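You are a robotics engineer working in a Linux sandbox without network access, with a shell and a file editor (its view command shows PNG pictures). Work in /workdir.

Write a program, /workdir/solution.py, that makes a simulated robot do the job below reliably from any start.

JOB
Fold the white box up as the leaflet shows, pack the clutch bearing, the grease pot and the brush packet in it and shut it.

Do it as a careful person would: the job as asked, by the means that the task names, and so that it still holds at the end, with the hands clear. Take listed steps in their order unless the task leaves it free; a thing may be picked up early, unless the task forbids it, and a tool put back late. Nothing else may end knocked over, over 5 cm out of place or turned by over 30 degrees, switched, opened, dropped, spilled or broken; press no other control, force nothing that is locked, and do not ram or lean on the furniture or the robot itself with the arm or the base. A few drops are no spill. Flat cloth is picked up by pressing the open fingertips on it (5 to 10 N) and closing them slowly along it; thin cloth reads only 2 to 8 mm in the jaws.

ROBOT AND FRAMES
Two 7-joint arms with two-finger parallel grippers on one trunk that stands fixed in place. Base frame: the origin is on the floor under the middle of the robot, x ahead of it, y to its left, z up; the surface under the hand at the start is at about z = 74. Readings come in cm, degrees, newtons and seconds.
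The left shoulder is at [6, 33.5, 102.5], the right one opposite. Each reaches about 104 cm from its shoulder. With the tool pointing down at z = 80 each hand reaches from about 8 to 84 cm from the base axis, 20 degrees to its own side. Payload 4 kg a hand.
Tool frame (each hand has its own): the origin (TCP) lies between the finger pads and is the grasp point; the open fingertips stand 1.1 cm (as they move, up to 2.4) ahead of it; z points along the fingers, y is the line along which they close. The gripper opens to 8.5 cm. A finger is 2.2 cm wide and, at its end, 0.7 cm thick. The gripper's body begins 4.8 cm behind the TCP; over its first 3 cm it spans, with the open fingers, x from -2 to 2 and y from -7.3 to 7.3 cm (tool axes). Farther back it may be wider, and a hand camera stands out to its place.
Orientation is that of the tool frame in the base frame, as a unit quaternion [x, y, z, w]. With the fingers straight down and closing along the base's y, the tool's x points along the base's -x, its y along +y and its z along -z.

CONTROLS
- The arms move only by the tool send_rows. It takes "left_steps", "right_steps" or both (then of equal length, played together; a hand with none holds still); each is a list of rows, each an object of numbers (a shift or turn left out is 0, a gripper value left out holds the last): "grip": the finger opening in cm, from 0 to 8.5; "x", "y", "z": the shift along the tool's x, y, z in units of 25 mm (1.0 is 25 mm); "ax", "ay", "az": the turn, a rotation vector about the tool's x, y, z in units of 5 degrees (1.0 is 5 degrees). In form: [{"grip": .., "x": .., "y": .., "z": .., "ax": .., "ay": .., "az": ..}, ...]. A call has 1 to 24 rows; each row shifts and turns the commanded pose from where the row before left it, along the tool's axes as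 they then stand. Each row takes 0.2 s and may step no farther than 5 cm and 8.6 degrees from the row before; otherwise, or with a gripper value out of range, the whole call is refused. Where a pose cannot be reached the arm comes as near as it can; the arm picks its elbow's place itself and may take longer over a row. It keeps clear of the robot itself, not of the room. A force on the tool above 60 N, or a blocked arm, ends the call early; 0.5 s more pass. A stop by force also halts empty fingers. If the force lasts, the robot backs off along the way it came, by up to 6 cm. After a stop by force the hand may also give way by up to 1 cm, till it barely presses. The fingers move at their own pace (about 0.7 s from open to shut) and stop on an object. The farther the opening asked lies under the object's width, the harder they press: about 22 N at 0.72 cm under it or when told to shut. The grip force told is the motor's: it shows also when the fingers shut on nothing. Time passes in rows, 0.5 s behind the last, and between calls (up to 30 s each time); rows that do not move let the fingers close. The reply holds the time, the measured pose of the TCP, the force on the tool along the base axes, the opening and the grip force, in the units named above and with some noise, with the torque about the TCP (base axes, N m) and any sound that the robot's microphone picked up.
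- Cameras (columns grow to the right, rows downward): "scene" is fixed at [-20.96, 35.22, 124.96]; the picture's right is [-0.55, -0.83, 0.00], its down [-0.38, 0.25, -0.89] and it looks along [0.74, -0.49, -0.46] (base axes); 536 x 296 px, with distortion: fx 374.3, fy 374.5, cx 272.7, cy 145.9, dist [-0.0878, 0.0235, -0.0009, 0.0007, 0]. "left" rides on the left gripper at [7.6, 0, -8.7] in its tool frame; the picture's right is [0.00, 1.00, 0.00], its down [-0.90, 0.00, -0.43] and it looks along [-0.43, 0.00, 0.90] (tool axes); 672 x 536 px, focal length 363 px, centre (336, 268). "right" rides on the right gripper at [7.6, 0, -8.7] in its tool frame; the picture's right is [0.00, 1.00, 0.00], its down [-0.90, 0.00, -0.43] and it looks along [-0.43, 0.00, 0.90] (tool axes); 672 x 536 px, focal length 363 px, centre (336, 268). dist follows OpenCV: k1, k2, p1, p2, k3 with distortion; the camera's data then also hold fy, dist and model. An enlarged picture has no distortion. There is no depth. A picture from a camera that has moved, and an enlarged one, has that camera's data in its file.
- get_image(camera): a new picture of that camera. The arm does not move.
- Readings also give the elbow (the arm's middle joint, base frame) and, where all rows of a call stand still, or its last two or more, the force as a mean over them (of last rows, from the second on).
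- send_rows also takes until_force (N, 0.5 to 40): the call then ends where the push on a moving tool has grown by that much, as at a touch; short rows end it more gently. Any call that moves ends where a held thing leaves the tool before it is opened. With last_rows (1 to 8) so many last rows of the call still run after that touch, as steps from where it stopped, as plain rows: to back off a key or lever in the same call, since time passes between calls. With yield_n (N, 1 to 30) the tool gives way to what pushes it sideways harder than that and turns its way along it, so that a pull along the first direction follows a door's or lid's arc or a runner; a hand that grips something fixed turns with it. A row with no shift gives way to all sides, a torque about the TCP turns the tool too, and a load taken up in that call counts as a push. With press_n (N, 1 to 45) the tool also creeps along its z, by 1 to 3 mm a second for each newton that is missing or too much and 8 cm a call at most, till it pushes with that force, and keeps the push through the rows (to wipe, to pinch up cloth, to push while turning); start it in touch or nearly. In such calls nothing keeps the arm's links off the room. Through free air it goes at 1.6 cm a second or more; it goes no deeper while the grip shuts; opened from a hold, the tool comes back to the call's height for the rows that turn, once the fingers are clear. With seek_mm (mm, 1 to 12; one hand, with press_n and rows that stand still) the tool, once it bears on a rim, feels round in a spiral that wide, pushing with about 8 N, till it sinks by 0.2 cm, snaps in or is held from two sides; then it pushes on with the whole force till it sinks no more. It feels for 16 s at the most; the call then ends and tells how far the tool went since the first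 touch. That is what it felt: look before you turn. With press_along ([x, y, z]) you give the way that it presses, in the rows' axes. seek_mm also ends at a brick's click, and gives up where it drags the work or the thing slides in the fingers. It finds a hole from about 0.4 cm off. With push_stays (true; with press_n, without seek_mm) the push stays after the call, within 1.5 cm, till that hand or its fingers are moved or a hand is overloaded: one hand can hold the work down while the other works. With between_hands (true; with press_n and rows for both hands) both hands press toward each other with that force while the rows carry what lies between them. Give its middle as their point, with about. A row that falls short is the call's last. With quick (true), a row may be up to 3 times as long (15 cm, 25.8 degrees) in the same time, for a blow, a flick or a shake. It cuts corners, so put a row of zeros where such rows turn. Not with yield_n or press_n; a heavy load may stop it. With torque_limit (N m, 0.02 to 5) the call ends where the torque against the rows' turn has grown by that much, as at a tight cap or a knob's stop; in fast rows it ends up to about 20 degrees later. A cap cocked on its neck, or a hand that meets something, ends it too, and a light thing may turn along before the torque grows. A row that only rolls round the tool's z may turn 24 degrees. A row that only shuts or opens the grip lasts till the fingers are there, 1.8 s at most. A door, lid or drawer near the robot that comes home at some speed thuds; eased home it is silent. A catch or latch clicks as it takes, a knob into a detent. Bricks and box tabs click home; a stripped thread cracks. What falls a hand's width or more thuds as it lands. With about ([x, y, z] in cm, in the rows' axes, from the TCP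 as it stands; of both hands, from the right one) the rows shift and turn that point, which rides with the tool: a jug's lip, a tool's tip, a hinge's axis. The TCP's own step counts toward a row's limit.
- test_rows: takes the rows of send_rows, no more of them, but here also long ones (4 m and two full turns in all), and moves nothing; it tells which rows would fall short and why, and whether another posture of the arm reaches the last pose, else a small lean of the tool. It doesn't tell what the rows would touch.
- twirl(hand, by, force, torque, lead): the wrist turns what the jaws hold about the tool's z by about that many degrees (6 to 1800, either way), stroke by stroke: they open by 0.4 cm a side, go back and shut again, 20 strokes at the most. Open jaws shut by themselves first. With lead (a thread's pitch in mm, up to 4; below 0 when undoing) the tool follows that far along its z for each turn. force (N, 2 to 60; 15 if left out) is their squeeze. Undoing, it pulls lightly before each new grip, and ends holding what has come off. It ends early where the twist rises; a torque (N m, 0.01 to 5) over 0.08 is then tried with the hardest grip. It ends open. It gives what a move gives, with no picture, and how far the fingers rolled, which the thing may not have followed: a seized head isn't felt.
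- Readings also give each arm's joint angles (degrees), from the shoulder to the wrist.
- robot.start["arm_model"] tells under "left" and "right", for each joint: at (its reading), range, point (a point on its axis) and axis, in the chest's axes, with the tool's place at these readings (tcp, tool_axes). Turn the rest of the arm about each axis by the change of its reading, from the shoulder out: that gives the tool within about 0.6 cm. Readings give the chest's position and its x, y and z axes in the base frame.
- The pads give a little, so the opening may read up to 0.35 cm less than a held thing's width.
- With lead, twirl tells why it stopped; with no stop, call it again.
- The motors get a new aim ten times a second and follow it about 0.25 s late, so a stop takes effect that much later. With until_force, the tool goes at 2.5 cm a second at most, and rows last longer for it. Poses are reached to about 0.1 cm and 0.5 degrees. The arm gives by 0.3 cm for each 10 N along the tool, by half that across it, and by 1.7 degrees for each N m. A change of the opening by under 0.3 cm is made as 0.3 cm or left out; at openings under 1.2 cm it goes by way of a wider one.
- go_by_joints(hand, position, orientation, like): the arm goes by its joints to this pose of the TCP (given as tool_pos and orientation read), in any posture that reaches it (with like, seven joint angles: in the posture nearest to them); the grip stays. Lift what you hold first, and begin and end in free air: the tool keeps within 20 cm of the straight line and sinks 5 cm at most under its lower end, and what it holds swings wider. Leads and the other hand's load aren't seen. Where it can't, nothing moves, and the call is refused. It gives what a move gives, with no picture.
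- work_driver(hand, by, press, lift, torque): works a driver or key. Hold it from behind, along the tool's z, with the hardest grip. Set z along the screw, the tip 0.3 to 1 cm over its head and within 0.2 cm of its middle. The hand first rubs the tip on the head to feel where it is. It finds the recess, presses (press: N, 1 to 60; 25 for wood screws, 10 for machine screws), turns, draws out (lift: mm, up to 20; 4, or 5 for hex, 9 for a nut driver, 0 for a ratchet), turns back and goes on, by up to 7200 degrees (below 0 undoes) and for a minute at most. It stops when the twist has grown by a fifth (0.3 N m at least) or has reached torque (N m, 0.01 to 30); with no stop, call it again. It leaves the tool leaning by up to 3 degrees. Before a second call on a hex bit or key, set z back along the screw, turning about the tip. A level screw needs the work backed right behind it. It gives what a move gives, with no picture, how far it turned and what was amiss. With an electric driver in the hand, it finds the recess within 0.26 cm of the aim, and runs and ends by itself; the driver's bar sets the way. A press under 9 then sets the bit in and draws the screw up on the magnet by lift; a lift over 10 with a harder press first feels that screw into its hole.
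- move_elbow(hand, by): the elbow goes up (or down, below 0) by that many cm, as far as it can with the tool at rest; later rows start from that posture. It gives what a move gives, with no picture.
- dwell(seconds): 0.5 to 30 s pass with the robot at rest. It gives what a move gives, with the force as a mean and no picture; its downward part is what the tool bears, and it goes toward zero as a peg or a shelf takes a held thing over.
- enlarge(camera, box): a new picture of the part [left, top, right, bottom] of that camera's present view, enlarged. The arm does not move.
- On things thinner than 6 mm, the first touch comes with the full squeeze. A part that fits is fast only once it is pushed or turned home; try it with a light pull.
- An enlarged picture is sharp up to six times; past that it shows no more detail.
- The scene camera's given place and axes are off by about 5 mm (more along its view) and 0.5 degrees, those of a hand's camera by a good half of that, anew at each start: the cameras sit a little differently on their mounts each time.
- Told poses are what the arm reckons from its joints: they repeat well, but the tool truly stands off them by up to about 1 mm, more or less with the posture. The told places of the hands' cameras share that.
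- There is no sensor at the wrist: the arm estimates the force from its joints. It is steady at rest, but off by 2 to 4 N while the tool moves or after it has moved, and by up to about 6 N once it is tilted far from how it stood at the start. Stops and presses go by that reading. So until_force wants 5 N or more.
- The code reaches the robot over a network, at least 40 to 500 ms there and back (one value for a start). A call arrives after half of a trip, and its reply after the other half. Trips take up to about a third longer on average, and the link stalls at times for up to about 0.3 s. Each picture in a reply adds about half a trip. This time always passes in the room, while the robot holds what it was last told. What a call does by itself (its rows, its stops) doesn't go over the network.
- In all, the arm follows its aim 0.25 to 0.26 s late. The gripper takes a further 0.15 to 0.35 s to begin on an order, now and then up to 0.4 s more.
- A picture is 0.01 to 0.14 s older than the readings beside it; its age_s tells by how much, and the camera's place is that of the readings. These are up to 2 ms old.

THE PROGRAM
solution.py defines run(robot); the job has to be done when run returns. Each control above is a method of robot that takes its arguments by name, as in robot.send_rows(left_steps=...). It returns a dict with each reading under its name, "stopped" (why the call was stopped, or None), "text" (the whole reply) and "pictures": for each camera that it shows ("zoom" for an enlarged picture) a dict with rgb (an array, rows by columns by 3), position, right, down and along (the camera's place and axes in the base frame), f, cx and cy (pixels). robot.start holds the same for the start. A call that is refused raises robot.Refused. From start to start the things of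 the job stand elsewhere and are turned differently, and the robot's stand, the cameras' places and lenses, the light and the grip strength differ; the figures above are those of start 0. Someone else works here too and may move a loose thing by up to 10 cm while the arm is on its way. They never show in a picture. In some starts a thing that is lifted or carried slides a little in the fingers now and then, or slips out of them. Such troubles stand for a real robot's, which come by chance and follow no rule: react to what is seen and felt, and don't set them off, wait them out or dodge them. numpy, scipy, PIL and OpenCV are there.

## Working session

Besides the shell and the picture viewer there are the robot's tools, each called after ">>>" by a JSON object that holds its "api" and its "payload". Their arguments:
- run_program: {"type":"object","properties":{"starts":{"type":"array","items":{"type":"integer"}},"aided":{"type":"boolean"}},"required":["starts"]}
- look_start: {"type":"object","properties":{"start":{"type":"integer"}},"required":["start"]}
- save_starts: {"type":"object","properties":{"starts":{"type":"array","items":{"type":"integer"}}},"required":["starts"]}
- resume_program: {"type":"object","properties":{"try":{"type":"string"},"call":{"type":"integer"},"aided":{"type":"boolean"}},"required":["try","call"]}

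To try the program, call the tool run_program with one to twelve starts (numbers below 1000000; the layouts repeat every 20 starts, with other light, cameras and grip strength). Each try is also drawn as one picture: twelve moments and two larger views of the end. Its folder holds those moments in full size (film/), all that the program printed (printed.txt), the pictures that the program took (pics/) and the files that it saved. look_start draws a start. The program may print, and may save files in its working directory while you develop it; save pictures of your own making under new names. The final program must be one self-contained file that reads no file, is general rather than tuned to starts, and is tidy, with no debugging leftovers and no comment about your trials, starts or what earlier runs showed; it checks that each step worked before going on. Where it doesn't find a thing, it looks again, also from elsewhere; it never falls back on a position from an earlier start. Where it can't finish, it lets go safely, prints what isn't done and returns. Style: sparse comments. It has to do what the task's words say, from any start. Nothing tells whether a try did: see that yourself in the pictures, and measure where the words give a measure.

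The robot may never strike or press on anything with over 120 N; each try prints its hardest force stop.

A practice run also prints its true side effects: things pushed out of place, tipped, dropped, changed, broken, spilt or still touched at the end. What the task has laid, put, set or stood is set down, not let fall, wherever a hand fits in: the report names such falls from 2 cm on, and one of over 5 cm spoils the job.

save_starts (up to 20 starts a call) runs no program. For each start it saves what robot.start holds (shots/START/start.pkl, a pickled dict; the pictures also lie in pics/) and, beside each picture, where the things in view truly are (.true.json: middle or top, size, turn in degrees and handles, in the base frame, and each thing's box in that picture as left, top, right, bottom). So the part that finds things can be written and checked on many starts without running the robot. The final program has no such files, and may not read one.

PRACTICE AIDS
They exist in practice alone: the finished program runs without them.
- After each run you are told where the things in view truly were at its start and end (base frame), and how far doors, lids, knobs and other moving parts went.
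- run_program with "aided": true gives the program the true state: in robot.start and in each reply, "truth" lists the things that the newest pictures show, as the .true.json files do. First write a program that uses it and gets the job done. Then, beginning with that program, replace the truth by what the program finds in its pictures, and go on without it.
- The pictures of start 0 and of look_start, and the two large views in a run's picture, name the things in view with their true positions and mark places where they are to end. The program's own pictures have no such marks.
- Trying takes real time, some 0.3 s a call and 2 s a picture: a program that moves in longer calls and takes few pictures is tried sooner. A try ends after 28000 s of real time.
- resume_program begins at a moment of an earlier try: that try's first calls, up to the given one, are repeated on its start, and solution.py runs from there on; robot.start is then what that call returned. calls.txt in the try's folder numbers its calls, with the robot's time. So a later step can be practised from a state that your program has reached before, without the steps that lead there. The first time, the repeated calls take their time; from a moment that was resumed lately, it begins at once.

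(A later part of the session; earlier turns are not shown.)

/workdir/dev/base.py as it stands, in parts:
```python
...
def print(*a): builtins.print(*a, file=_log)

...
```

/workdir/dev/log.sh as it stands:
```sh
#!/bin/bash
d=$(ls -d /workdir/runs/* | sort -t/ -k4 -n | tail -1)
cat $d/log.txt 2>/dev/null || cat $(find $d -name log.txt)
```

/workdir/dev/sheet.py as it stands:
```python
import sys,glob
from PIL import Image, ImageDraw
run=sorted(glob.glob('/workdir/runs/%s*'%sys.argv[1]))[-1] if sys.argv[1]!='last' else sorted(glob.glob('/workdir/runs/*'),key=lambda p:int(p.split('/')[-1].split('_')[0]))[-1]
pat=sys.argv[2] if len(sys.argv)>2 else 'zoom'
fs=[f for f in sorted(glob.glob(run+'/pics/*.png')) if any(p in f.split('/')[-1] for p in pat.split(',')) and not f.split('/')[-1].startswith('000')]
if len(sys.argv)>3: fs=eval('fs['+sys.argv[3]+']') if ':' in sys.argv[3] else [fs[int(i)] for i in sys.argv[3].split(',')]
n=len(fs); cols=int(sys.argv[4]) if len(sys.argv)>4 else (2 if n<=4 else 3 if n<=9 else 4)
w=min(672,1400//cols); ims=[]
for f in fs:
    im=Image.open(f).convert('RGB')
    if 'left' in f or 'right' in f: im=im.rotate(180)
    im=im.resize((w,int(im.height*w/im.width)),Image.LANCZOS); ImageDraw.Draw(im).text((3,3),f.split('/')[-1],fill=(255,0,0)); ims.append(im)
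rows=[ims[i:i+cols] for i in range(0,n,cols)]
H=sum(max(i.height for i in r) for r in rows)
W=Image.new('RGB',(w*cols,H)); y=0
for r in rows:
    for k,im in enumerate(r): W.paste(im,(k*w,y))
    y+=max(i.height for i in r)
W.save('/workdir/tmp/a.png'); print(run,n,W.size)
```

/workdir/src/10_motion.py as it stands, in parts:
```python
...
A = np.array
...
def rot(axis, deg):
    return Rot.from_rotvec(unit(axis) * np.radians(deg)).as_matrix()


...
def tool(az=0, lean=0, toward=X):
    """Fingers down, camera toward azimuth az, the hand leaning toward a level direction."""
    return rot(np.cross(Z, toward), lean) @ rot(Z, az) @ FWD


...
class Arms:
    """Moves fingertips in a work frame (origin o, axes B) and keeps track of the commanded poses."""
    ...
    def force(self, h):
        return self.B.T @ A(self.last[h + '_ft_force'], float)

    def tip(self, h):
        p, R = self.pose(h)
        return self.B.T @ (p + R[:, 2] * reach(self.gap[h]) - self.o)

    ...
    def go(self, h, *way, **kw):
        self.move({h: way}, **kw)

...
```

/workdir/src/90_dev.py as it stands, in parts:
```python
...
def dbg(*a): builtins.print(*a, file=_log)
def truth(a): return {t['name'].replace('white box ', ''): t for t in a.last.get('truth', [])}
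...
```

>>> {"api": "run_program", "payload": {"starts": [14], "aided": true}}

```text
start 14: the program ran to its end; ended at 18 s after 8 calls; force stops 0; side effects: spares box is still touched; picture: runs/013_start14/film.png
truly, at the start (base frame, cm): white box middle [46.1, 0.1, 74.1], turned -92.0 degrees; clutch bearing middle [38.1, 23.7, 74.9], turned -54.0 degrees; white box inside top [46.3, 0.1, 74.3], turned -92.0 degrees; grease pot middle [46.5, 22.3, 74.9], turned 89.0 degrees; brush packet middle [57.1, 21.8, 74.9], turned 11.0 degrees; white box right side middle [45.8, -9.7, 74.1], turned to 0.0 degrees (shut 90.0, open 0.0); white box right front ear middle [35.4, -9.4, 74.1], turned to -0.0 degrees (shut 90.0, open 0.0); red t-shirt middle [64.1, 52.9, 79.3], its own corners (two of the hem, then the upper outer ends) [[73.6, 50.2, 74.2], [68.7, 52.0, 74.1], [73.9, 61.1, 75.3], [71.9, 57.7, 74.4]], the middle of its top edge [61.6, 52.7, 83.3], 11% lying open; white box right back ear middle [56.0, -10.0, 74.1], turned to 0.0 degrees (shut 90.0, open 0.0); white box left side middle [46.4, 9.8, 74.1], turned to 0.0 degrees (shut 90.0, open 0.0); white box left back ear middle [56.6, 9.5, 74.1], turned to 0.0 degrees (shut 90.0, open 0.0); white box front wall middle [35.8, 0.4, 74.1], turned to -0.0 degrees (shut 90.0, open 0.0); white box wall top middle [33.4, 0.4, 74.1], turned to 0.0 degrees (shut 90.0, open 0.0); white box back wall middle [56.4, -0.2, 74.1], turned to -0.0 degrees (shut 90.0, open 0.0); white box left front ear middle [35.9, 10.1, 74.1], turned to -0.0 degrees (shut 90.0, open 0.0); white box inner wall middle [31.0, 0.5, 74.1], turned to 0.0 degrees (shut 90.0, open 0.0)
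truly, at the end (base frame, cm): white box middle [46.1, 0.1, 74.1], turned -92.0 degrees; clutch bearing middle [38.1, 23.7, 74.9], turned -54.0 degrees; white box inside top [46.3, 0.1, 74.3], turned -92.0 degrees; grease pot middle [46.5, 22.3, 74.9], turned 89.0 degrees; brush packet middle [57.1, 21.8, 74.9], turned 11.0 degrees; white box right side middle [45.8, -9.7, 74.1], turned to 0.0 degrees (shut 90.0, open 0.0); white box back wall middle [56.4, -0.2, 74.1], turned to 0.0 degrees (shut 90.0, open 0.0); white box left side middle [46.4, 9.8, 74.2], turned to 0.0 degrees (shut 90.0, open 0.0); white box right front ear middle [35.4, -9.4, 74.2], turned to 0.0 degrees (shut 90.0, open 0.0); white box left back ear middle [56.6, 9.5, 74.2], turned to 0.0 degrees (shut 90.0, open 0.0); white box front wall middle [35.9, 0.4, 74.2], turned to -0.0 degrees (shut 90.0, open 0.0); white box right back ear middle [56.0, -10.0, 74.2], turned to 0.0 degrees (shut 90.0, open 0.0); white box wall top middle [33.4, 0.5, 74.2], turned to -0.0 degrees (shut 90.0, open 0.0); white box left front ear middle [36.0, 10.1, 74.2], turned to 0.0 degrees (shut 90.0, open 0.0); white box inner wall middle [31.0, 0.5, 74.2], turned to -0.0 degrees (shut 90.0, open 0.0); white box lid middle [66.1, -0.5, 74.1], turned to -0.0 degrees (shut 90.0, open 0.0)
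truly, parts that move: white box right side turns from 90 (shut) to 0 (open) degrees: 0 at the start, 0 to 0 on the way, 0 at the end; white box right front ear turns from 90 (shut) to 0 (open) degrees: -0 at the start, -0 to -0 on the way, 0 at the end; white box right back ear turns from 90 (shut) to 0 (open) degrees: 0 at the start, 0 to 0 on the way, 0 at the end; white box left side turns from 90 (shut) to 0 (open) degrees: 0 at the start, 0 to 0 on the way, 0 at the end; white box left back ear turns from 90 (shut) to 0 (open) degrees: 0 at the start, 0 to 0 on the way, 0 at the end; white box front wall turns from 90 (shut) to 0 (open) degrees: -0 at the start, -0 to -0 on the way, -0 at the end; white box wall top turns from 90 (shut) to 0 (open) degrees: 0 at the start, 0 to 0 on the way, -0 at the end; white box back wall turns from 90 (shut) to 0 (open) degrees: -0 at the start, -0 to -0 on the way, 0 at the end
```

```bash
cd /workdir; dev/log.sh; python3 dev/sheet.py last zoom : 3
```

```text
9 hold L[2.6 0.6 0.3] F[-2 3 23]  box[0. 0.]-92
   z0 0.01 stopped in row 8 (ri [-0.54 -1.62  0.7 ]
   in [ -2.47 -12.38   0.02] [ -0.55 -10.03   3.9 ]
18 arc L[2.6 0.6 0.3] F[-3 2 24] R[-2.6 -9.1 3.8] F[-0 -0 -1]  box[0. 0.]-92Traceback (most recent call last):
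    fh = fp.fileno()
         ^^^^^^^^^
AttributeError: '_idat' object has no attribute 'fileno'

During handling of the above exception, another exception occurred:

Traceback (most recent call last):
  File "/workdir/dev/sheet.py", line 19, in <module>
    W.save('/workdir/tmp/a.png'); print(run,n,W.size)
    ~~~~~~^^^^^^^^^^^^^^^^^^^^^^
ValueError: cannot write empty image
```

```bash
cd /workdir; cat runs/013_start14/calls.txt | tr '\n' ';'; cat > dev/e2.py <<'E'
def run(robot):
    a = Arms(robot); a.o = A([46.1, .1, 74]); a.B = rot(Z, -1.7)
    h = 'right'; out = -Y; hinge = (-2.5, -7.7)
    for az, lean, pre, slow in ((0, 0, .8, 1), (0, 0, .45, 1), (0, 0, 1.2, 1), (0, -6, .8, 1), (0, -15, .8, 1), (0, 5, .8, 1), (90, 0, .6, 1), (90, -6, .6, 1)):
        R = tool(az, lean, out); half = .75 if az == 0 else 1.1
        at = lambda r, z: A([*hinge, z]) + out * (r + half)
        a.go(h, (at(4.9, 1.5), R, 4.8, 0), (at(4.9, .7), R, 3))
        a.go(h, (at(4.9, -.8), R, .15), until_force=6)
        z0 = a.tip(h)[2]
        a.go(h, (at(4.17 - pre, z0), R, .4), loaded=True)
        s = 'az %d lean %d pre %.2f z0 %.2f in %s %s |' % (az, lean, pre, z0, a.tip(h)[1:], a.force(h)[1:])
        for z in (.2, .4, .7):
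            a.go(h, (at(4.17 - pre - z * z / 8, z0 + z), R, .1), loaded=True)
            s += ' %s F%s %.1f |' % (a.tip(h)[1:], a.force(h)[1:], truth(a)['right side']['now'])
        dbg(s)
        a.go(h, (at(4.9, 1.5), R, 2))
E
cat src/10_motion.py src/30_fold.py src/90_dev.py dev/e2.py > solution.py
```

```text
1 5.0 s send_rows;2 7.0 s send_rows;3 8.2 s send_rows;4 9.2 s send_rows;5 10.9 s send_rows;6 13.1 s send_rows;7 14.5 s send_rows;8 18.3 s send_rows;
```

>>> {"api": "resume_program", "payload": {"try": "013_start14", "call": 5, "aided": true}}

```text
start 14: the program ran to its end; ended at 88 s after 56 calls; force stops 0; side effects: spares box is still touched; picture: runs/014_start14/film.png
truly, at the start (base frame, cm): white box middle [46.1, 0.1, 74.1], turned -92.0 degrees; clutch bearing middle [38.1, 23.7, 74.9], turned -54.0 degrees; white box inside top [46.3, 0.1, 74.3], turned -92.0 degrees; grease pot middle [46.5, 22.3, 74.9], turned 89.0 degrees; brush packet middle [57.1, 21.8, 74.9], turned 11.0 degrees; white box right side middle [45.8, -9.7, 74.1], turned to 0.0 degrees (shut 90.0, open 0.0); white box right front ear middle [35.4, -9.4, 74.1], turned to -0.0 degrees (shut 90.0, open 0.0); red t-shirt middle [64.1, 52.9, 79.3], its own corners (two of the hem, then the upper outer ends) [[73.6, 50.2, 74.2], [68.7, 52.0, 74.1], [73.9, 61.1, 75.3], [71.9, 57.7, 74.4]], the middle of its top edge [61.6, 52.7, 83.3], 11% lying open; white box right back ear middle [56.0, -10.0, 74.1], turned to 0.0 degrees (shut 90.0, open 0.0); white box left side middle [46.4, 9.8, 74.1], turned to 0.0 degrees (shut 90.0, open 0.0); white box left back ear middle [56.6, 9.5, 74.1], turned to 0.0 degrees (shut 90.0, open 0.0); white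 box front wall middle [35.8, 0.4, 74.1], turned to -0.0 degrees (shut 90.0, open 0.0); white box wall top middle [33.4, 0.4, 74.1], turned to 0.0 degrees (shut 90.0, open 0.0); white box back wall middle [56.4, -0.2, 74.1], turned to -0.0 degrees (shut 90.0, open 0.0); white box left front ear middle [35.9, 10.1, 74.1], turned to -0.0 degrees (shut 90.0, open 0.0); white box inner wall middle [31.0, 0.5, 74.1], turned to 0.0 degrees (shut 90.0, open 0.0)
truly, at the end (base frame, cm): white box middle [46.2, 0.1, 74.1], turned -92.0 degrees; clutch bearing middle [38.1, 23.7, 74.9], turned -54.0 degrees; white box inside top [46.4, 0.1, 74.3], turned -92.0 degrees; grease pot middle [46.5, 22.3, 74.9], turned 89.0 degrees; brush packet middle [57.1, 21.8, 74.9], turned 11.0 degrees; white box right side middle [45.8, -9.6, 74.2], turned to 0.6 degrees (shut 90.0, open 0.0); white box back wall middle [56.5, -0.3, 74.1], turned to 0.0 degrees (shut 90.0, open 0.0); white box left side middle [46.6, 9.9, 74.2], turned to 0.0 degrees (shut 90.0, open 0.0); white box right front ear middle [35.4, -9.2, 74.2], turned to 0.0 degrees (shut 90.0, open 0.0); white box left back ear middle [56.8, 9.4, 74.2], turned to 0.0 degrees (shut 90.0, open 0.0); white box front wall middle [36.0, 0.6, 74.2], turned to 0.0 degrees (shut 90.0, open 0.0); white box right back ear middle [56.0, -10.0, 74.2], turned to 0.0 degrees (shut 90.0, open 0.0); white box wall top middle [33.5, 0.7, 74.2], turned to -0.0 degrees (shut 90.0, open 0.0); white box left front ear middle [36.2, 10.3, 74.2], turned to 0.0 degrees (shut 90.0, open 0.0); white box lid middle [66.2, -0.7, 74.2], turned to -0.0 degrees (shut 90.0, open 0.0); white box inner wall middle [31.1, 0.8, 74.2], turned to -0.0 degrees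 (shut 90.0, open 0.0)
truly, parts that move: white box right side turns from 90 (shut) to 0 (open) degrees: 0 at the start, 0 to 7.6 on the way, 0.6 at the end; white box right front ear turns from 90 (shut) to 0 (open) degrees: -0 at the start, -0 to -0 on the way, 0 at the end; white box right back ear turns from 90 (shut) to 0 (open) degrees: 0 at the start, 0 to 0 on the way, 0 at the end; white box left side turns from 90 (shut) to 0 (open) degrees: 0 at the start, 0 to 0 on the way, 0 at the end; white box left back ear turns from 90 (shut) to 0 (open) degrees: 0 at the start, 0 to 0 on the way, 0 at the end; white box front wall turns from 90 (shut) to 0 (open) degrees: -0 at the start, -0 to -0 on the way, 0 at the end; white box wall top turns from 90 (shut) to 0 (open) degrees: 0 at the start, 0 to 0 on the way, -0 at the end; white box back wall turns from 90 (shut) to 0 (open) degrees: -0 at the start, -0 to -0 on the way, 0 at the end
```

```bash
cd /workdir; dev/log.sh
```

```text
az 0 lean 0 pre 0.80 z0 0.02 in [-12.36   0.04] [-9.   2.6] | [-12.35   0.05] F[-8.71 -1.1 ] 0.1 | [-12.36   0.26] F[-7.48 -2.2 ] 3.2 | [-12.31   0.5 ] F[-7.26 -2.4 ] 6.3 |
az 0 lean 0 pre 0.45 z0 0.00 in [-12.39   0.02] [-5.52  0.6 ] | [-12.37   0.09] F[-5.41 -0.5 ] 1.2 | [-12.36   0.31] F[-4.9 -1. ] 4.1 | [-12.17   0.64] F[-1.81  0.  ] 1.0 |
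az 0 lean 0 pre 1.20 z0 0.00 in [-12.28   0.  ] [-12.61   2.3 ] | [-12.24   0.07] F[-11.61  -0.7 ] 1.4 | [-12.21   0.2 ] F[-11.41  -1.3 ] 3.1 | [-12.13   0.46] F[-10.81  -1.8 ] 6.8 |
az 0 lean -6 pre 0.80 z0 0.04 in [-12.25   0.05] [-7.41  1.9 ] | [-12.28   0.15] F[-6.2  0. ] 1.4 | [-12.28   0.3 ] F[-5.9 -1. ] 3.5 | [-12.25   0.61] F[-5.59 -1.5 ] 7.6 |
az 0 lean -15 pre 0.80 z0 0.10 in [-12.3    0.09] [-6.71 -0.4 ] | [-12.3   0.1] F[-5.94 -1.5 ] 0.2 | [-12.3    0.32] F[-5.67 -2.4 ] 3.1 | [-12.26   0.66] F[-5.97 -3.  ] 7.3 |
az 0 lean 5 pre 0.80 z0 0.05 in [-11.97   0.25] [-3.4  3.6] | [-11.8    0.31] F[-1.51  1.7 ] -0.0 | [-11.82   0.43] F[-0.9 -0.6] -0.0 | [-11.68   0.67] F[-0.72 -0.6 ] -0.0 |
az 90 lean 0 pre 0.60 z0 0.01 in [-12.83   0.03] [-8.19  1.5 ] | [-12.82   0.1 ] F[-8.18  0.5 ] 1.7 | [-12.82   0.28] F[-7.96 -1.  ] 3.4 | [-12.26   0.69] F[-3.   0.1] 1.0 |
az 90 lean -6 pre 0.60 z0 0.09 in [-12.85   0.14] [-8.49  4.3 ] | [-12.85   0.17] F[-6.54 -0.4 ] 1.2 | [-12.86   0.35] F[-7.26 -0.6 ] 3.6 | [-12.8    0.71] F[-7.28 -1.1 ] 6.8 |
```

```bash
cd /workdir && ls && cat src/10_motion.py src/30_fold.py src/90_dev.py dev/e1.py
```

```text
dev
pics
runs
shots
solution.py
src
start0
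tmp
import numpy as np
from scipy.spatial.transform import Rotation as Rot

A = np.array
X, Y, Z = np.eye(3)
HANDS = ('left', 'right')
FWD = np.diag([1., -1., -1.])


def unit(v):
    v = A(v, float)
    return v / np.linalg.norm(v)


def rot(axis, deg):
    return Rot.from_rotvec(unit(axis) * np.radians(deg)).as_matrix()


def cs(deg):
    return np.cos(np.radians(deg)), np.sin(np.radians(deg))


def tool(az=0, lean=0, toward=X):
    """Fingers down, camera toward azimuth az, the hand leaning toward a level direction."""
    return rot(np.cross(Z, toward), lean) @ rot(Z, az) @ FWD


def reach(gap):
    """How far the fingertips stand ahead of the TCP."""
    return float(np.interp(gap, [0, 2, 4, 6, 8.5], [2.4, 2.33, 2.13, 1.8, 1.1]))


class Arms:
    """Moves fingertips in a work frame (origin o, axes B) and keeps track of the commanded poses."""

    def __init__(self, robot):
        self.robot, self.last = robot, dict(robot.start)
        self.o, self.B = A([0, 0, 74.]), np.eye(3)
        self.cmd = {h: self.pose(h) for h in HANDS}
        self.gap = {h: min(8.5, self.last[h + '_finger_gap']) for h in HANDS}

    def pose(self, h):
        return A(self.last[h + '_tool_pos'], float), Rot.from_quat(self.last[h + '_orientation']).as_matrix()

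    def force(self, h):
        return self.B.T @ A(self.last[h + '_ft_force'], float)

    def tip(self, h):
        p, R = self.pose(h)
        return self.B.T @ (p + R[:, 2] * reach(self.gap[h]) - self.o)

    def world(self, tip, R, gap):
        R = self.B @ R
        return self.o + self.B @ A(tip, float) - R[:, 2] * reach(gap), R

    def send(self, steps, **kw):
        self.last.update(self.robot.send_rows(**{h + '_steps': r for h, r in steps.items()}, **kw))
        if self.last['stopped']:
            self.cmd = {h: self.pose(h) for h in HANDS}
        return self.last['stopped']

    @staticmethod
    def rows(start, end, gap, step):
        (p0, R0), (p1, R1) = start, end
        rv = Rot.from_matrix(R0.T @ R1).as_rotvec()
        turn = 23 if np.hypot(*rv[:2]) < 1e-4 and np.linalg.norm(p1 - p0) < 1e-4 else 8.4
        n = int(max(1, np.ceil(np.linalg.norm(p1 - p0) / step), np.ceil(np.degrees(np.linalg.norm(rv)) / turn)))
        out = []
        for i in range(n):
            d = (R0 @ Rot.from_rotvec(rv * i / n).as_matrix()).T @ (p1 - p0) / n / 2.5
            out.append(dict(zip(('x', 'y', 'z', 'ax', 'ay', 'az', 'grip'), map(float, [*d, *np.degrees(rv) / n / 5, gap]))))
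        return out

    def plan(self, h, way):
        """way: (tip, R[, step[, gap]]) in the work frame; step and gap hold for the points that follow."""
        rows, step = [], 4.8
        for tip, R, *more in way:
            step = more[0] if more else step
            self.gap[h] = more[1] if len(more) > 1 else self.gap[h]
            end = self.world(tip, R, self.gap[h])
            rows += self.rows(self.cmd[h], end, self.gap[h], step)
            self.cmd[h] = end
        return rows

    def move(self, ways, loaded=False, **kw):
        steps = {h: self.plan(h, way) for h, way in ways.items()}
        n = max(map(len, steps.values()))
        for i in range(0, n, 24):
            if self.send({h: (r + [{}] * n)[i:min(n, i + 24)] for h, r in steps.items()}, **kw):
                if not kw: dbg('  ! stopped', self.last['stopped'])
                return
        for h in ways:
            err = np.linalg.norm(self.pose(h)[0] - self.cmd[h][0])
            if not loaded and err > 0.3:
                dbg('  ! off', h, round(err, 2), self.last[h + '_joint angles'], self.last['text'].split('time:')[0])
                self.cmd[h] = self.pose(h)

    def go(self, h, *way, **kw):
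        self.move({h: way}, **kw)

    def shift(self, h, d, n):
        d = self.pose(h)[1].T @ self.B @ A(d, float) / 2.5 / n
        return [dict(zip('xyz', map(float, d)))] * n

    def press(self, h, newtons, along, rows, **kw):
        along = self.pose(h)[1].T @ self.B @ unit(along)
        self.send({h: rows}, press_n=newtons, press_along=[float(x) for x in along], **kw)

    def free(self, h, d):
        """Backs a pressing hand off; in free air its true pose is its commanded one."""
        self.send({h: self.shift(h, d, 3) + [{}]})
        self.cmd[h] = self.pose(h)

    def wait(self, seconds):
        self.last.update(self.robot.dwell(seconds=seconds))

    def swing(self, h, tip, az, gap=0):
        """A way to an upright pose that turns the wrist round the side that its joint allows."""
        p0, R0 = self.cmd[h]
        R0 = self.B.T @ R0
        t0 = self.B.T @ (p0 - self.o) + R0[:, 2] * reach(gap)
        yaw = np.degrees(np.arctan2(self.B[1, 0], self.B[0, 0]))
        low = (-215 if h == 'left' else -145) - yaw
        a0, a1 = [(a - low) % 360 + low for a in (np.degrees(np.arctan2(R0[1, 0], R0[0, 0])), az)]
        n = int(abs(a1 - a0) // 100) + 1
        return [(t0 + (A(tip) - t0) * k / n, tool(a0 + (a1 - a0) * k / n), 4.8, gap) for k in range(1, n + 1)]

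SIDE_V, END_U, WALL, CARD = 7.7, 8.15, 4.17, 0.25
HAND_AT = {1: 'left', -1: 'right'}


def hold(a, h, at, R, newtons=24):
    top = A([*at, 7.])
    a.go(h, (top, R, 4.8, 0), ([*at, 0.9], R, 3))
    a.press(h, newtons, -Z, [{}] * 3, push_stays=True)
    f = a.force(h) * [1, 1, 0]
    a.press(h, newtons, -Z, a.shift(h, f / 22, 2), push_stays=True)


def lift_edge(a, h, hinge, out, length, az, upto=80, preload=0.8, shrink=0):
    """Raises a flat panel by pushing a fingertip against its edge along the edge's arc."""
    R = tool(az)
    at = lambda r, z: A([*hinge, z]) + out * (r + .75)
    a.go(h, (at(length + .6, 7), R, 4.8, 0), (at(length + .6, .6), R, 3))
    a.go(h, (at(length + .6, -.8), R, .15), until_force=6)
    z0 = a.tip(h)[2]; dbg('   z0 %.2f' % z0, a.last['stopped'][:20], a.force(h))
    a.go(h, (at(length - preload, z0 - .08), R, .4), loaded=True); dbg('   in', a.tip(h), a.force(h))
    way = []
    for deg in np.arange(5, upto + 1, 5):
        c, s = cs(deg)
        r = length - preload * (1 - deg / 200) - shrink * (deg / upto) ** 2
        way.append((at(r * c, z0 + .12 + r * s), R, 1))
    a.go(h, *way, loaded=True)
    return z0


def fold_side(a, s):
    h, out = HAND_AT[s], s * Y
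    hinge = A([-2.5, s * SIDE_V, 0])
    at = lambda r, z: hinge + out * r + Z * z
    lift_edge(a, h, hinge[:2], out, WALL, 0); say(a, 'arc', 'both', 'LS RS')
    if truth(a)[HAND_AT[s] + ' side']['now'] < 20: raise SystemExit
    R = tool(0, 20, out)
    a.go(h, (at(3.3, 6), tool(), 2), (at(6.3, 3), R), (at(5.3, .7), R)); say(a, 'rel', h, 'LS RS')
    a.go(h, (at(2.3, .7), R, .8), (at(.3, 2.5), R), (at(-2.2, 2.5), R), loaded=True); say(a, 'over', h)
    for t in (8, 10, 20) if s < 0 else (20,):
        a.go(h, (at(-2.2, 2.5), R), loaded=True)
        a.wait(t)
        a.go(h, (at(3.5, 3), R, 1.5)); say(a, 'rel', h)
    a.go(h, (at(4, 8), R, 4.8))


def finger_reach(R, d):
    """How far the shut fingers' ends stand out from their middle along d."""
    x, y, z = R.T @ d
    return max(1.1 * abs(x) + .75 * abs(y), .7 * abs(x) + 1.3 * abs(y) - .9 * z)


def fold_ear(a, s, e, side_deg, upto=150):
    h = HAND_AT[s]
    c, sn = cs(side_deg)
    up, inward = A([0, s * c, sn]), A([0, -s * sn, c])
    root = A([e * 7.85, s * SIDE_V, CARD / 2]) + up * 1.9
    R = tool(0, 90 - side_deg + 3, s * Y)
    way = []
    for deg in np.arange(-15, upto + 1, 15):
        c, sn = cs(deg)
        along, ahead = e * X * c + inward * sn, -e * X * sn + inward * c
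        way.append((root + along * 3.3 - ahead * (CARD / 2 + finger_reach(R, ahead)), R, 1.5))
    a.go(h, (way[0][0] * [1, 1, 0] + [0, s * 1.5, 7.5], R, 4.8), *way, loaded=True); say(a, 'ear', h)
    a.wait(2)
    back = way[-4][0]
    a.go(h, *way[-2:-6:-1], (way[-5][0] + up * 5, R, 3)); say(a, 'rel', h)


def park(a, h, az=0):
    s = 1 if h == 'left' else -1
    t = a.tip(h)
    return a.swing(h, [-4, s * 17, 13], az)


def fold_front(a):
    h = 'right'
    R = tool(90)
    lift_edge(a, h, (-END_U, 0), -X, 8.93, 90, upto=50, preload=.5, shrink=.8); say(a, 'arc', 'both')
    snap(a, r=18)
    t = a.tip(h)
    a.go(h, (t + [-3, 0, 2], R, 2)); say(a, 'rel', h)

import builtins
_log = open('log.txt', 'w', buffering=1)
np.set_printoptions(precision=2, suppress=True, linewidth=200)
def dbg(*a): builtins.print(*a, file=_log)
def truth(a): return {t['name'].replace('white box ', ''): t for t in a.last.get('truth', [])}
def angles(a):
    T = truth(a); b = T.get('white box')
    ab = lambda n: ''.join(w[0] for w in n.split()).upper() if ' ' in n else n
    return ' '.join('%s=%.0f' % (ab(n), t['now']) for n, t in sorted(T.items()) if 'now' in t and abs(t['now']) > 1.5) + (' box%s%.0f%s' % (np.round(a.B.T @ (A(b['centre']) - a.o), 1)[:2], b['yaw'], ' t%d' % b['tilt'] if b['tilt'] else '') if b else '')
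def boxtruth(a):
    b = truth(a)['white box']
    a.o = A([*b['centre'][:2], 74.0]); a.B = rot(Z, b['yaw'] + 90)
def say(a, tag, h='', only=None):
    f = lambda v, k: '[' + ' '.join('%.*f' % (k, x) for x in v) + ']'
    s = angles(a)
    if only: s = ' '.join(w for w in s.split('box')[0].split() if w.split('=')[0] in only.split()) + (' box' + s.split('box')[1] if 'box' in s else '')
    snd = [l for l in a.last['text'].split('\n') if any(w in l for w in ('sound', 'click', 'thud', 'crack'))]
    dbg('%.0f' % a.last['time'], tag, ' '.join('%s%s F%s' % (k[0].upper(), f(a.tip(k), 1), f(a.force(k), 0)) for k in (HANDS if h == 'both' else (h,) if h else ())), s, *snd)
def snap(a, cam='scene', at=(0, 0, 2), r=20):
    if cam != 'scene':
        a.last.update(a.robot.get_image(camera=cam)); return
    if not hasattr(a, 'sc'):
        a.sc = a.robot.start['pictures'].get('scene') or a.robot.get_image(camera='scene')['pictures']['scene']
    c = a.sc
    d = a.o + a.B @ A(at, float) - c['position']
    z = d @ c['along']; x = c['cx'] + c['f'] * (d @ c['right']) / z; y = c['cy'] + c['f'] * (d @ c['down']) / z
    w = c['f'] * r / z; H, W = c['rgb'].shape[:2]
    keep = a.last.get('truth', [])
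    a.last.update(a.robot.enlarge(camera='scene', box=[int(max(0, x - w)), int(max(0, y - w * .65)), int(min(W, x + w)), int(min(H, y + w * .55))]))
def run(robot):
    a = Arms(robot); boxtruth(a)
    a.move({h: park(a, h) for h in HANDS})
    hold(a, 'left', (2.5, .5), tool(0, 20, Y)); say(a, 'hold', 'left')
    fold_side(a, -1)
    a.free('left', 3 * Z)
    a.go('left', ([2.5, 2, 9], tool(0, 20, Y)), *a.swing('left', [-2.5, 16, 9], 0)[-1:])
    hold(a, 'right', (2.5, -.5), tool(0, 20, -Y)); say(a, 'hold', 'right')
    fold_side(a, 1)
    snap(a, r=18)
    fold_ear(a, 1, -1, 78); fold_ear(a, 1, 1, 78)
    a.go('left', *park(a, 'left'))
    a.free('right', 3 * Z)
    a.go('right', ([1, -2, 9], tool(0, 20, -Y)), ([-6, -14, 9], tool()))
    hold(a, 'left', (1, 1), tool(0, 20, Y)); say(a, 'hold', 'left')
    fold_ear(a, -1, 1, 78); fold_ear(a, -1, -1, 78)
    a.free('left', 3 * Z)
    a.move({'left': [([3, 1, 9], tool(0, 20, Y)), ([4, 0, 9], tool(45, 30, X + Y))], 'right': a.swing('right', [-16, -4, 9], 90)})
    snap(a, r=18)
    hold(a, 'left', (3.5, 0), tool(45, 30, X + Y)); say(a, 'hold', 'left')
    fold_front(a)
```

View /workdir/start0/pics/000_scene.png

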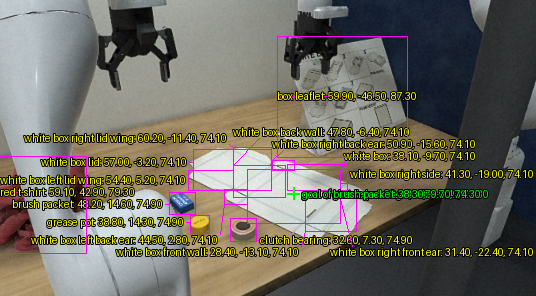

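```bash
cd /workdir && ls runs tmp && ls runs/002*/pics | head -40; cat dev/e2.py; cat dev/vis.py dev/sheet.py; cat shots/0/pics/000_scene.true.json | head -c 6000
```

```text
runs:
002_start0
003_start0
004_start4
005_start4
006_start4
007_start4
008_start4
009_start4
010_start4
011_start4
012_start14
013_start14
014_start14

tmp:
a.png
b.png
ls.py
scenes0.png
scenes1.png
000_left.json
000_left.png
000_right.json
000_right.png
000_scene.json
000_scene.png
002_right.json
002_right.png
004_right.json
004_right.png
006_zoom.json
006_zoom.png
007_zoom.json
007_zoom.png
010_right.json
010_right.png
012_right.json
012_right.png
def run(robot):
    a = Arms(robot); a.o = A([46.1, .1, 74]); a.B = rot(Z, -1.7)
    h = 'right'; out = -Y; hinge = (-2.5, -7.7)
    for az, lean, pre, slow in ((0, 0, .8, 1), (0, 0, .45, 1), (0, 0, 1.2, 1), (0, -6, .8, 1), (0, -15, .8, 1), (0, 5, .8, 1), (90, 0, .6, 1), (90, -6, .6, 1)):
        R = tool(az, lean, out); half = .75 if az == 0 else 1.1
        at = lambda r, z: A([*hinge, z]) + out * (r + half)
        a.go(h, (at(4.9, 1.5), R, 4.8, 0), (at(4.9, .7), R, 3))
        a.go(h, (at(4.9, -.8), R, .15), until_force=6)
        z0 = a.tip(h)[2]
        a.go(h, (at(4.17 - pre, z0), R, .4), loaded=True)
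        s = 'az %d lean %d pre %.2f z0 %.2f in %s %s |' % (az, lean, pre, z0, a.tip(h)[1:], a.force(h)[1:])
        for z in (.2, .4, .7):
            a.go(h, (at(4.17 - pre - z * z / 8, z0 + z), R, .1), loaded=True)
            s += ' %s F%s %.1f |' % (a.tip(h)[1:], a.force(h)[1:], truth(a)['right side']['now'])
        dbg(s)
        a.go(h, (at(4.9, 1.5), R, 2))
import json, numpy as np, cv2
from PIL import Image
def load(path):
    c=json.load(open(path[:-4]+'.json'))
    c={k:(np.array(v) if isinstance(v,list) else v) for k,v in c.items()}
    c['rgb']=np.array(Image.open(path).convert('RGB'))
    return c
def proj(c,P):
    d=np.asarray(P,float)-c['position']
    z=d@c['along']; x=d@c['right']/z; y=d@c['down']/z
    if 'dist' in c:
        k1,k2,p1,p2,k3=c['dist']; r=x*x+y*y; g=1+k1*r+k2*r*r+k3*r**3
        x,y=x*g+2*p1*x*y+p2*(r+2*x*x), y*g+p1*(r+2*y*y)+2*p2*x*y
    return np.stack([c['cx']+c['f']*x,c['cy']+c.get('fy',c['f'])*y],-1)
def rect(c,o,yaw,ur,vr,s,z=74.27):
    a=np.radians(yaw); U=np.array([np.cos(a),np.sin(a),0]); V=np.array([-np.sin(a),np.cos(a),0])
    u=np.arange(ur[0],ur[1],1/s); v=np.arange(vr[1],vr[0],-1/s)
    P=np.array([o[0],o[1],z])+u[None,:,None]*U+v[:,None,None]*V
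    q=proj(c,P).astype(np.float32)-0.5
    return cv2.remap(c['rgb'],q[...,0],q[...,1],cv2.INTER_CUBIC)
import sys,glob
from PIL import Image, ImageDraw
run=sorted(glob.glob('/workdir/runs/%s*'%sys.argv[1]))[-1] if sys.argv[1]!='last' else sorted(glob.glob('/workdir/runs/*'),key=lambda p:int(p.split('/')[-1].split('_')[0]))[-1]
pat=sys.argv[2] if len(sys.argv)>2 else 'zoom'
fs=[f for f in sorted(glob.glob(run+'/pics/*.png')) if any(p in f.split('/')[-1] for p in pat.split(',')) and not f.split('/')[-1].startswith('000')]
if len(sys.argv)>3: fs=eval('fs['+sys.argv[3]+']') if ':' in sys.argv[3] else [fs[int(i)] for i in sys.argv[3].split(',')]
n=len(fs); cols=int(sys.argv[4]) if len(sys.argv)>4 else (2 if n<=4 else 3 if n<=9 else 4)
w=min(672,1400//cols); ims=[]
for f in fs:
    im=Image.open(f).convert('RGB')
    if 'left' in f or 'right' in f: im=im.rotate(180)
    im=im.resize((w,int(im.height*w/im.width)),Image.LANCZOS); ImageDraw.Draw(im).text((3,3),f.split('/')[-1],fill=(255,0,0)); ims.append(im)
rows=[ims[i:i+cols] for i in range(0,n,cols)]
H=sum(max(i.height for i in r) for r in rows)
W=Image.new('RGB',(w*cols,H)); y=0
for r in rows:
    for k,im in enumerate(r): W.paste(im,(k*w,y))
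    y+=max(i.height for i in r)
W.save('/workdir/tmp/a.png'); print(run,n,W.size)
{"time_s": 0.0, "things": [{"name": "white box", "centre": [38.1, -9.7, 74.1], "size": [15.3, 16.3, 0.3], "yaw": -71.0, "tilt": 0, "foot_top_z": [74.0, 74.3], "box": [247, 169, 340, 223]}, {"name": "clutch bearing", "centre": [32.6, 7.3, 74.9], "size": [5.2, 5.2, 1.8], "yaw": -85.0, "tilt": 0, "foot_top_z": [74.0, 75.8], "box": [230, 218, 256, 241]}, {"name": "white box inside", "top": [38.3, -9.7, 74.3], "size": [12.6, 12.6], "yaw": -71.0}, {"name": "grease pot", "centre": [38.8, 14.3, 74.9], "size": [4.0, 4.0, 1.8], "yaw": 98.0, "tilt": 0, "foot_top_z": [74.0, 75.8], "box": [190, 215, 209, 233]}, {"name": "brush packet", "centre": [48.2, 14.6, 74.9], "size": [5.5, 3.4, 1.8], "yaw": 7.0, "tilt": 0, "foot_top_z": [74.0, 75.8], "box": [169, 192, 195, 214]}, {"name": "white box right back ear", "centre": [50.9, -15.6, 74.1], "handles": [[52.5, -14.6, 74.1]], "moves": "turns", "axis": [0.33, -0.94, 0.0], "pivot": [48.7, -16.4, 74.1], "now": 0.0, "shut_open": [90.0, 0.0], "box": [272, 160, 294, 170]}, {"name": "white box right side", "centre": [41.3, -19.0, 74.1], "moves": "turns", "axis": [-0.94, -0.33, 0.0], "pivot": [40.6, -17.0, 74.1], "now": 0.0, "shut_open": [90.0, 0.0], "box": [287, 164, 347, 190]}, {"name": "white box right lid wing", "centre": [60.2, -11.4, 74.1], "handles": [[61.4, -12.0, 74.1]], "moves": "turns", "axis": [-0.94, -0.33, 0.0], "pivot": [59.4, -10.0, 74.1], "now": 0.0, "shut_open": [90.0, 0.0], "box": [233, 147, 271, 165]}, {"name": "white box back wall", "centre": [47.8, -6.4, 74.1], "moves": "turns", "axis": [0.33, -0.94, 0.0], "pivot": [45.8, -7.1, 74.1], "now": -0.0, "shut_open": [90.0, 0.0], "box": [233, 165, 285, 197]}, {"name": "white box right front ear", "centre":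 [31.4, -22.4, 74.1], "handles": [[29.4, -22.6, 74.1]], "moves": "turns", "axis": [-0.33, 0.94, 0.0], "pivot": [33.9, -21.6, 74.1], "now": -0.0, "shut_open": [90.0, 0.0], "box": [340, 183, 365, 198]}, {"name": "box leaflet", "centre": [59.9, -46.5, 87.3], "size": [42.0, 19.3, 26.5], "yaw": -86.0, "tilt": 0, "foot_top_z": [74.0, 100.5], "box": [277, 36, 407, 157]}, {"name": "white box lid", "centre": [57.0, -3.2, 74.1], "moves": "turns", "axis": [0.33, -0.94, 0.0], "pivot": [49.8, -5.7, 74.1], "now": 0.0, "shut_open": [90.0, 0.0], "box": [193, 149, 271, 190]}, {"name": "white box left lid wing", "centre": [54.4, 5.2, 74.1], "handles": [[54.9, 6.5, 74.1]], "moves": "turns", "axis": [0.94, 0.33, 0.0], "pivot": [54.7, 3.6, 74.1], "now": 0.0, "shut_open": [90.0, 0.0], "box": [188, 170, 233, 190]}, {"name": "white box front wall", "centre": [28.4, -13.1, 74.1], "moves": "turns", "axis": [-0.33, 0.94, 0.0], "pivot": [30.4, -12.4, 74.1], "now": -0.0, "shut_open": [90.0, 0.0], "box": [305, 191, 356, 231]}, {"name": "white box left back ear", "centre": [44.5, 2.8, 74.1], "handles": [[46.5, 2.6, 74.1]], "moves": "turns", "axis": [0.33, -0.94, 0.0], "pivot": [42.3, 2.1, 74.1], "now": 0.0, "shut_open": [90.0, 0.0], "box": [224, 189, 247, 204]}, {"name": "red t-shirt", "centre": [59.1, 42.9, 79.3], "corners": [[55.3, 54.4, 75.5], [51.1, 34.1, 85.7], [68.7, 32.7, 76.2], [67.6, 54.7, 74.4]], "top_z": 90.1, "own_corners": [[68.5, 40.2, 74.2], [63.7, 42.1, 74.1], [68.9, 51.1, 75.3], [66.9, 47.7, 74.4]], "lies_open": 0.11, "neck": [56.6, 42.7, 83.3], "box": [-7, 156, 86, 253]}]}
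```

```bash
cd /workdir && python dev/sheet.py 002 zoom 0:2 2; ls runs/002*/pics runs/003*/pics; python -c "
from PIL import Image
im=Image.open('runs/002_start0/pics/006_zoom.png'); print(im.size)"
```

```text
/workdir/runs/002_start0 2 (1344, 536)
runs/002_start0/pics:
000_left.json
000_left.png
000_right.json
000_right.png
000_scene.json
000_scene.png
002_right.json
002_right.png
004_right.json
004_right.png
006_zoom.json
006_zoom.png
007_zoom.json
007_zoom.png
010_right.json
010_right.png
012_right.json
012_right.png

runs/003_start0/pics:
000_left.json
000_left.png
000_right.json
000_right.png
000_scene.json
000_scene.png
002_right.json
002_right.png
003_zoom.json
003_zoom.png
004_zoom.json
004_zoom.png
005_zoom.json
005_zoom.png
006_zoom.json
006_zoom.png
007_zoom.json
007_zoom.png
009_zoom.json
009_zoom.png
010_zoom.json
010_zoom.png
011_zoom.json
011_zoom.png
012_zoom.json
012_zoom.png
013_zoom.json
013_zoom.png
014_zoom.json
014_zoom.png
015_zoom.json
015_zoom.png
018_right.json
018_right.png
020_right.json
020_right.png
022_right.json
022_right.png
(672, 536)
```

View /workdir/tmp/a.png

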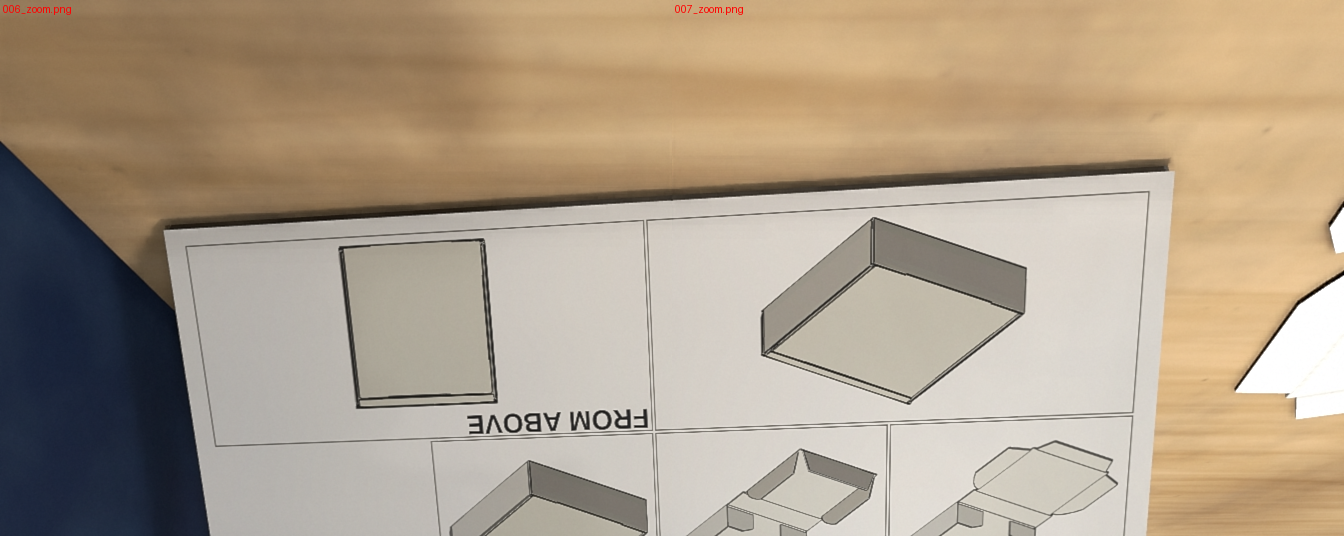

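```bash
cd /workdir && python dev/sheet.py 003 zoom 0:6 3
```

```text
/workdir/runs/003_start0 6 (1398, 742)
```

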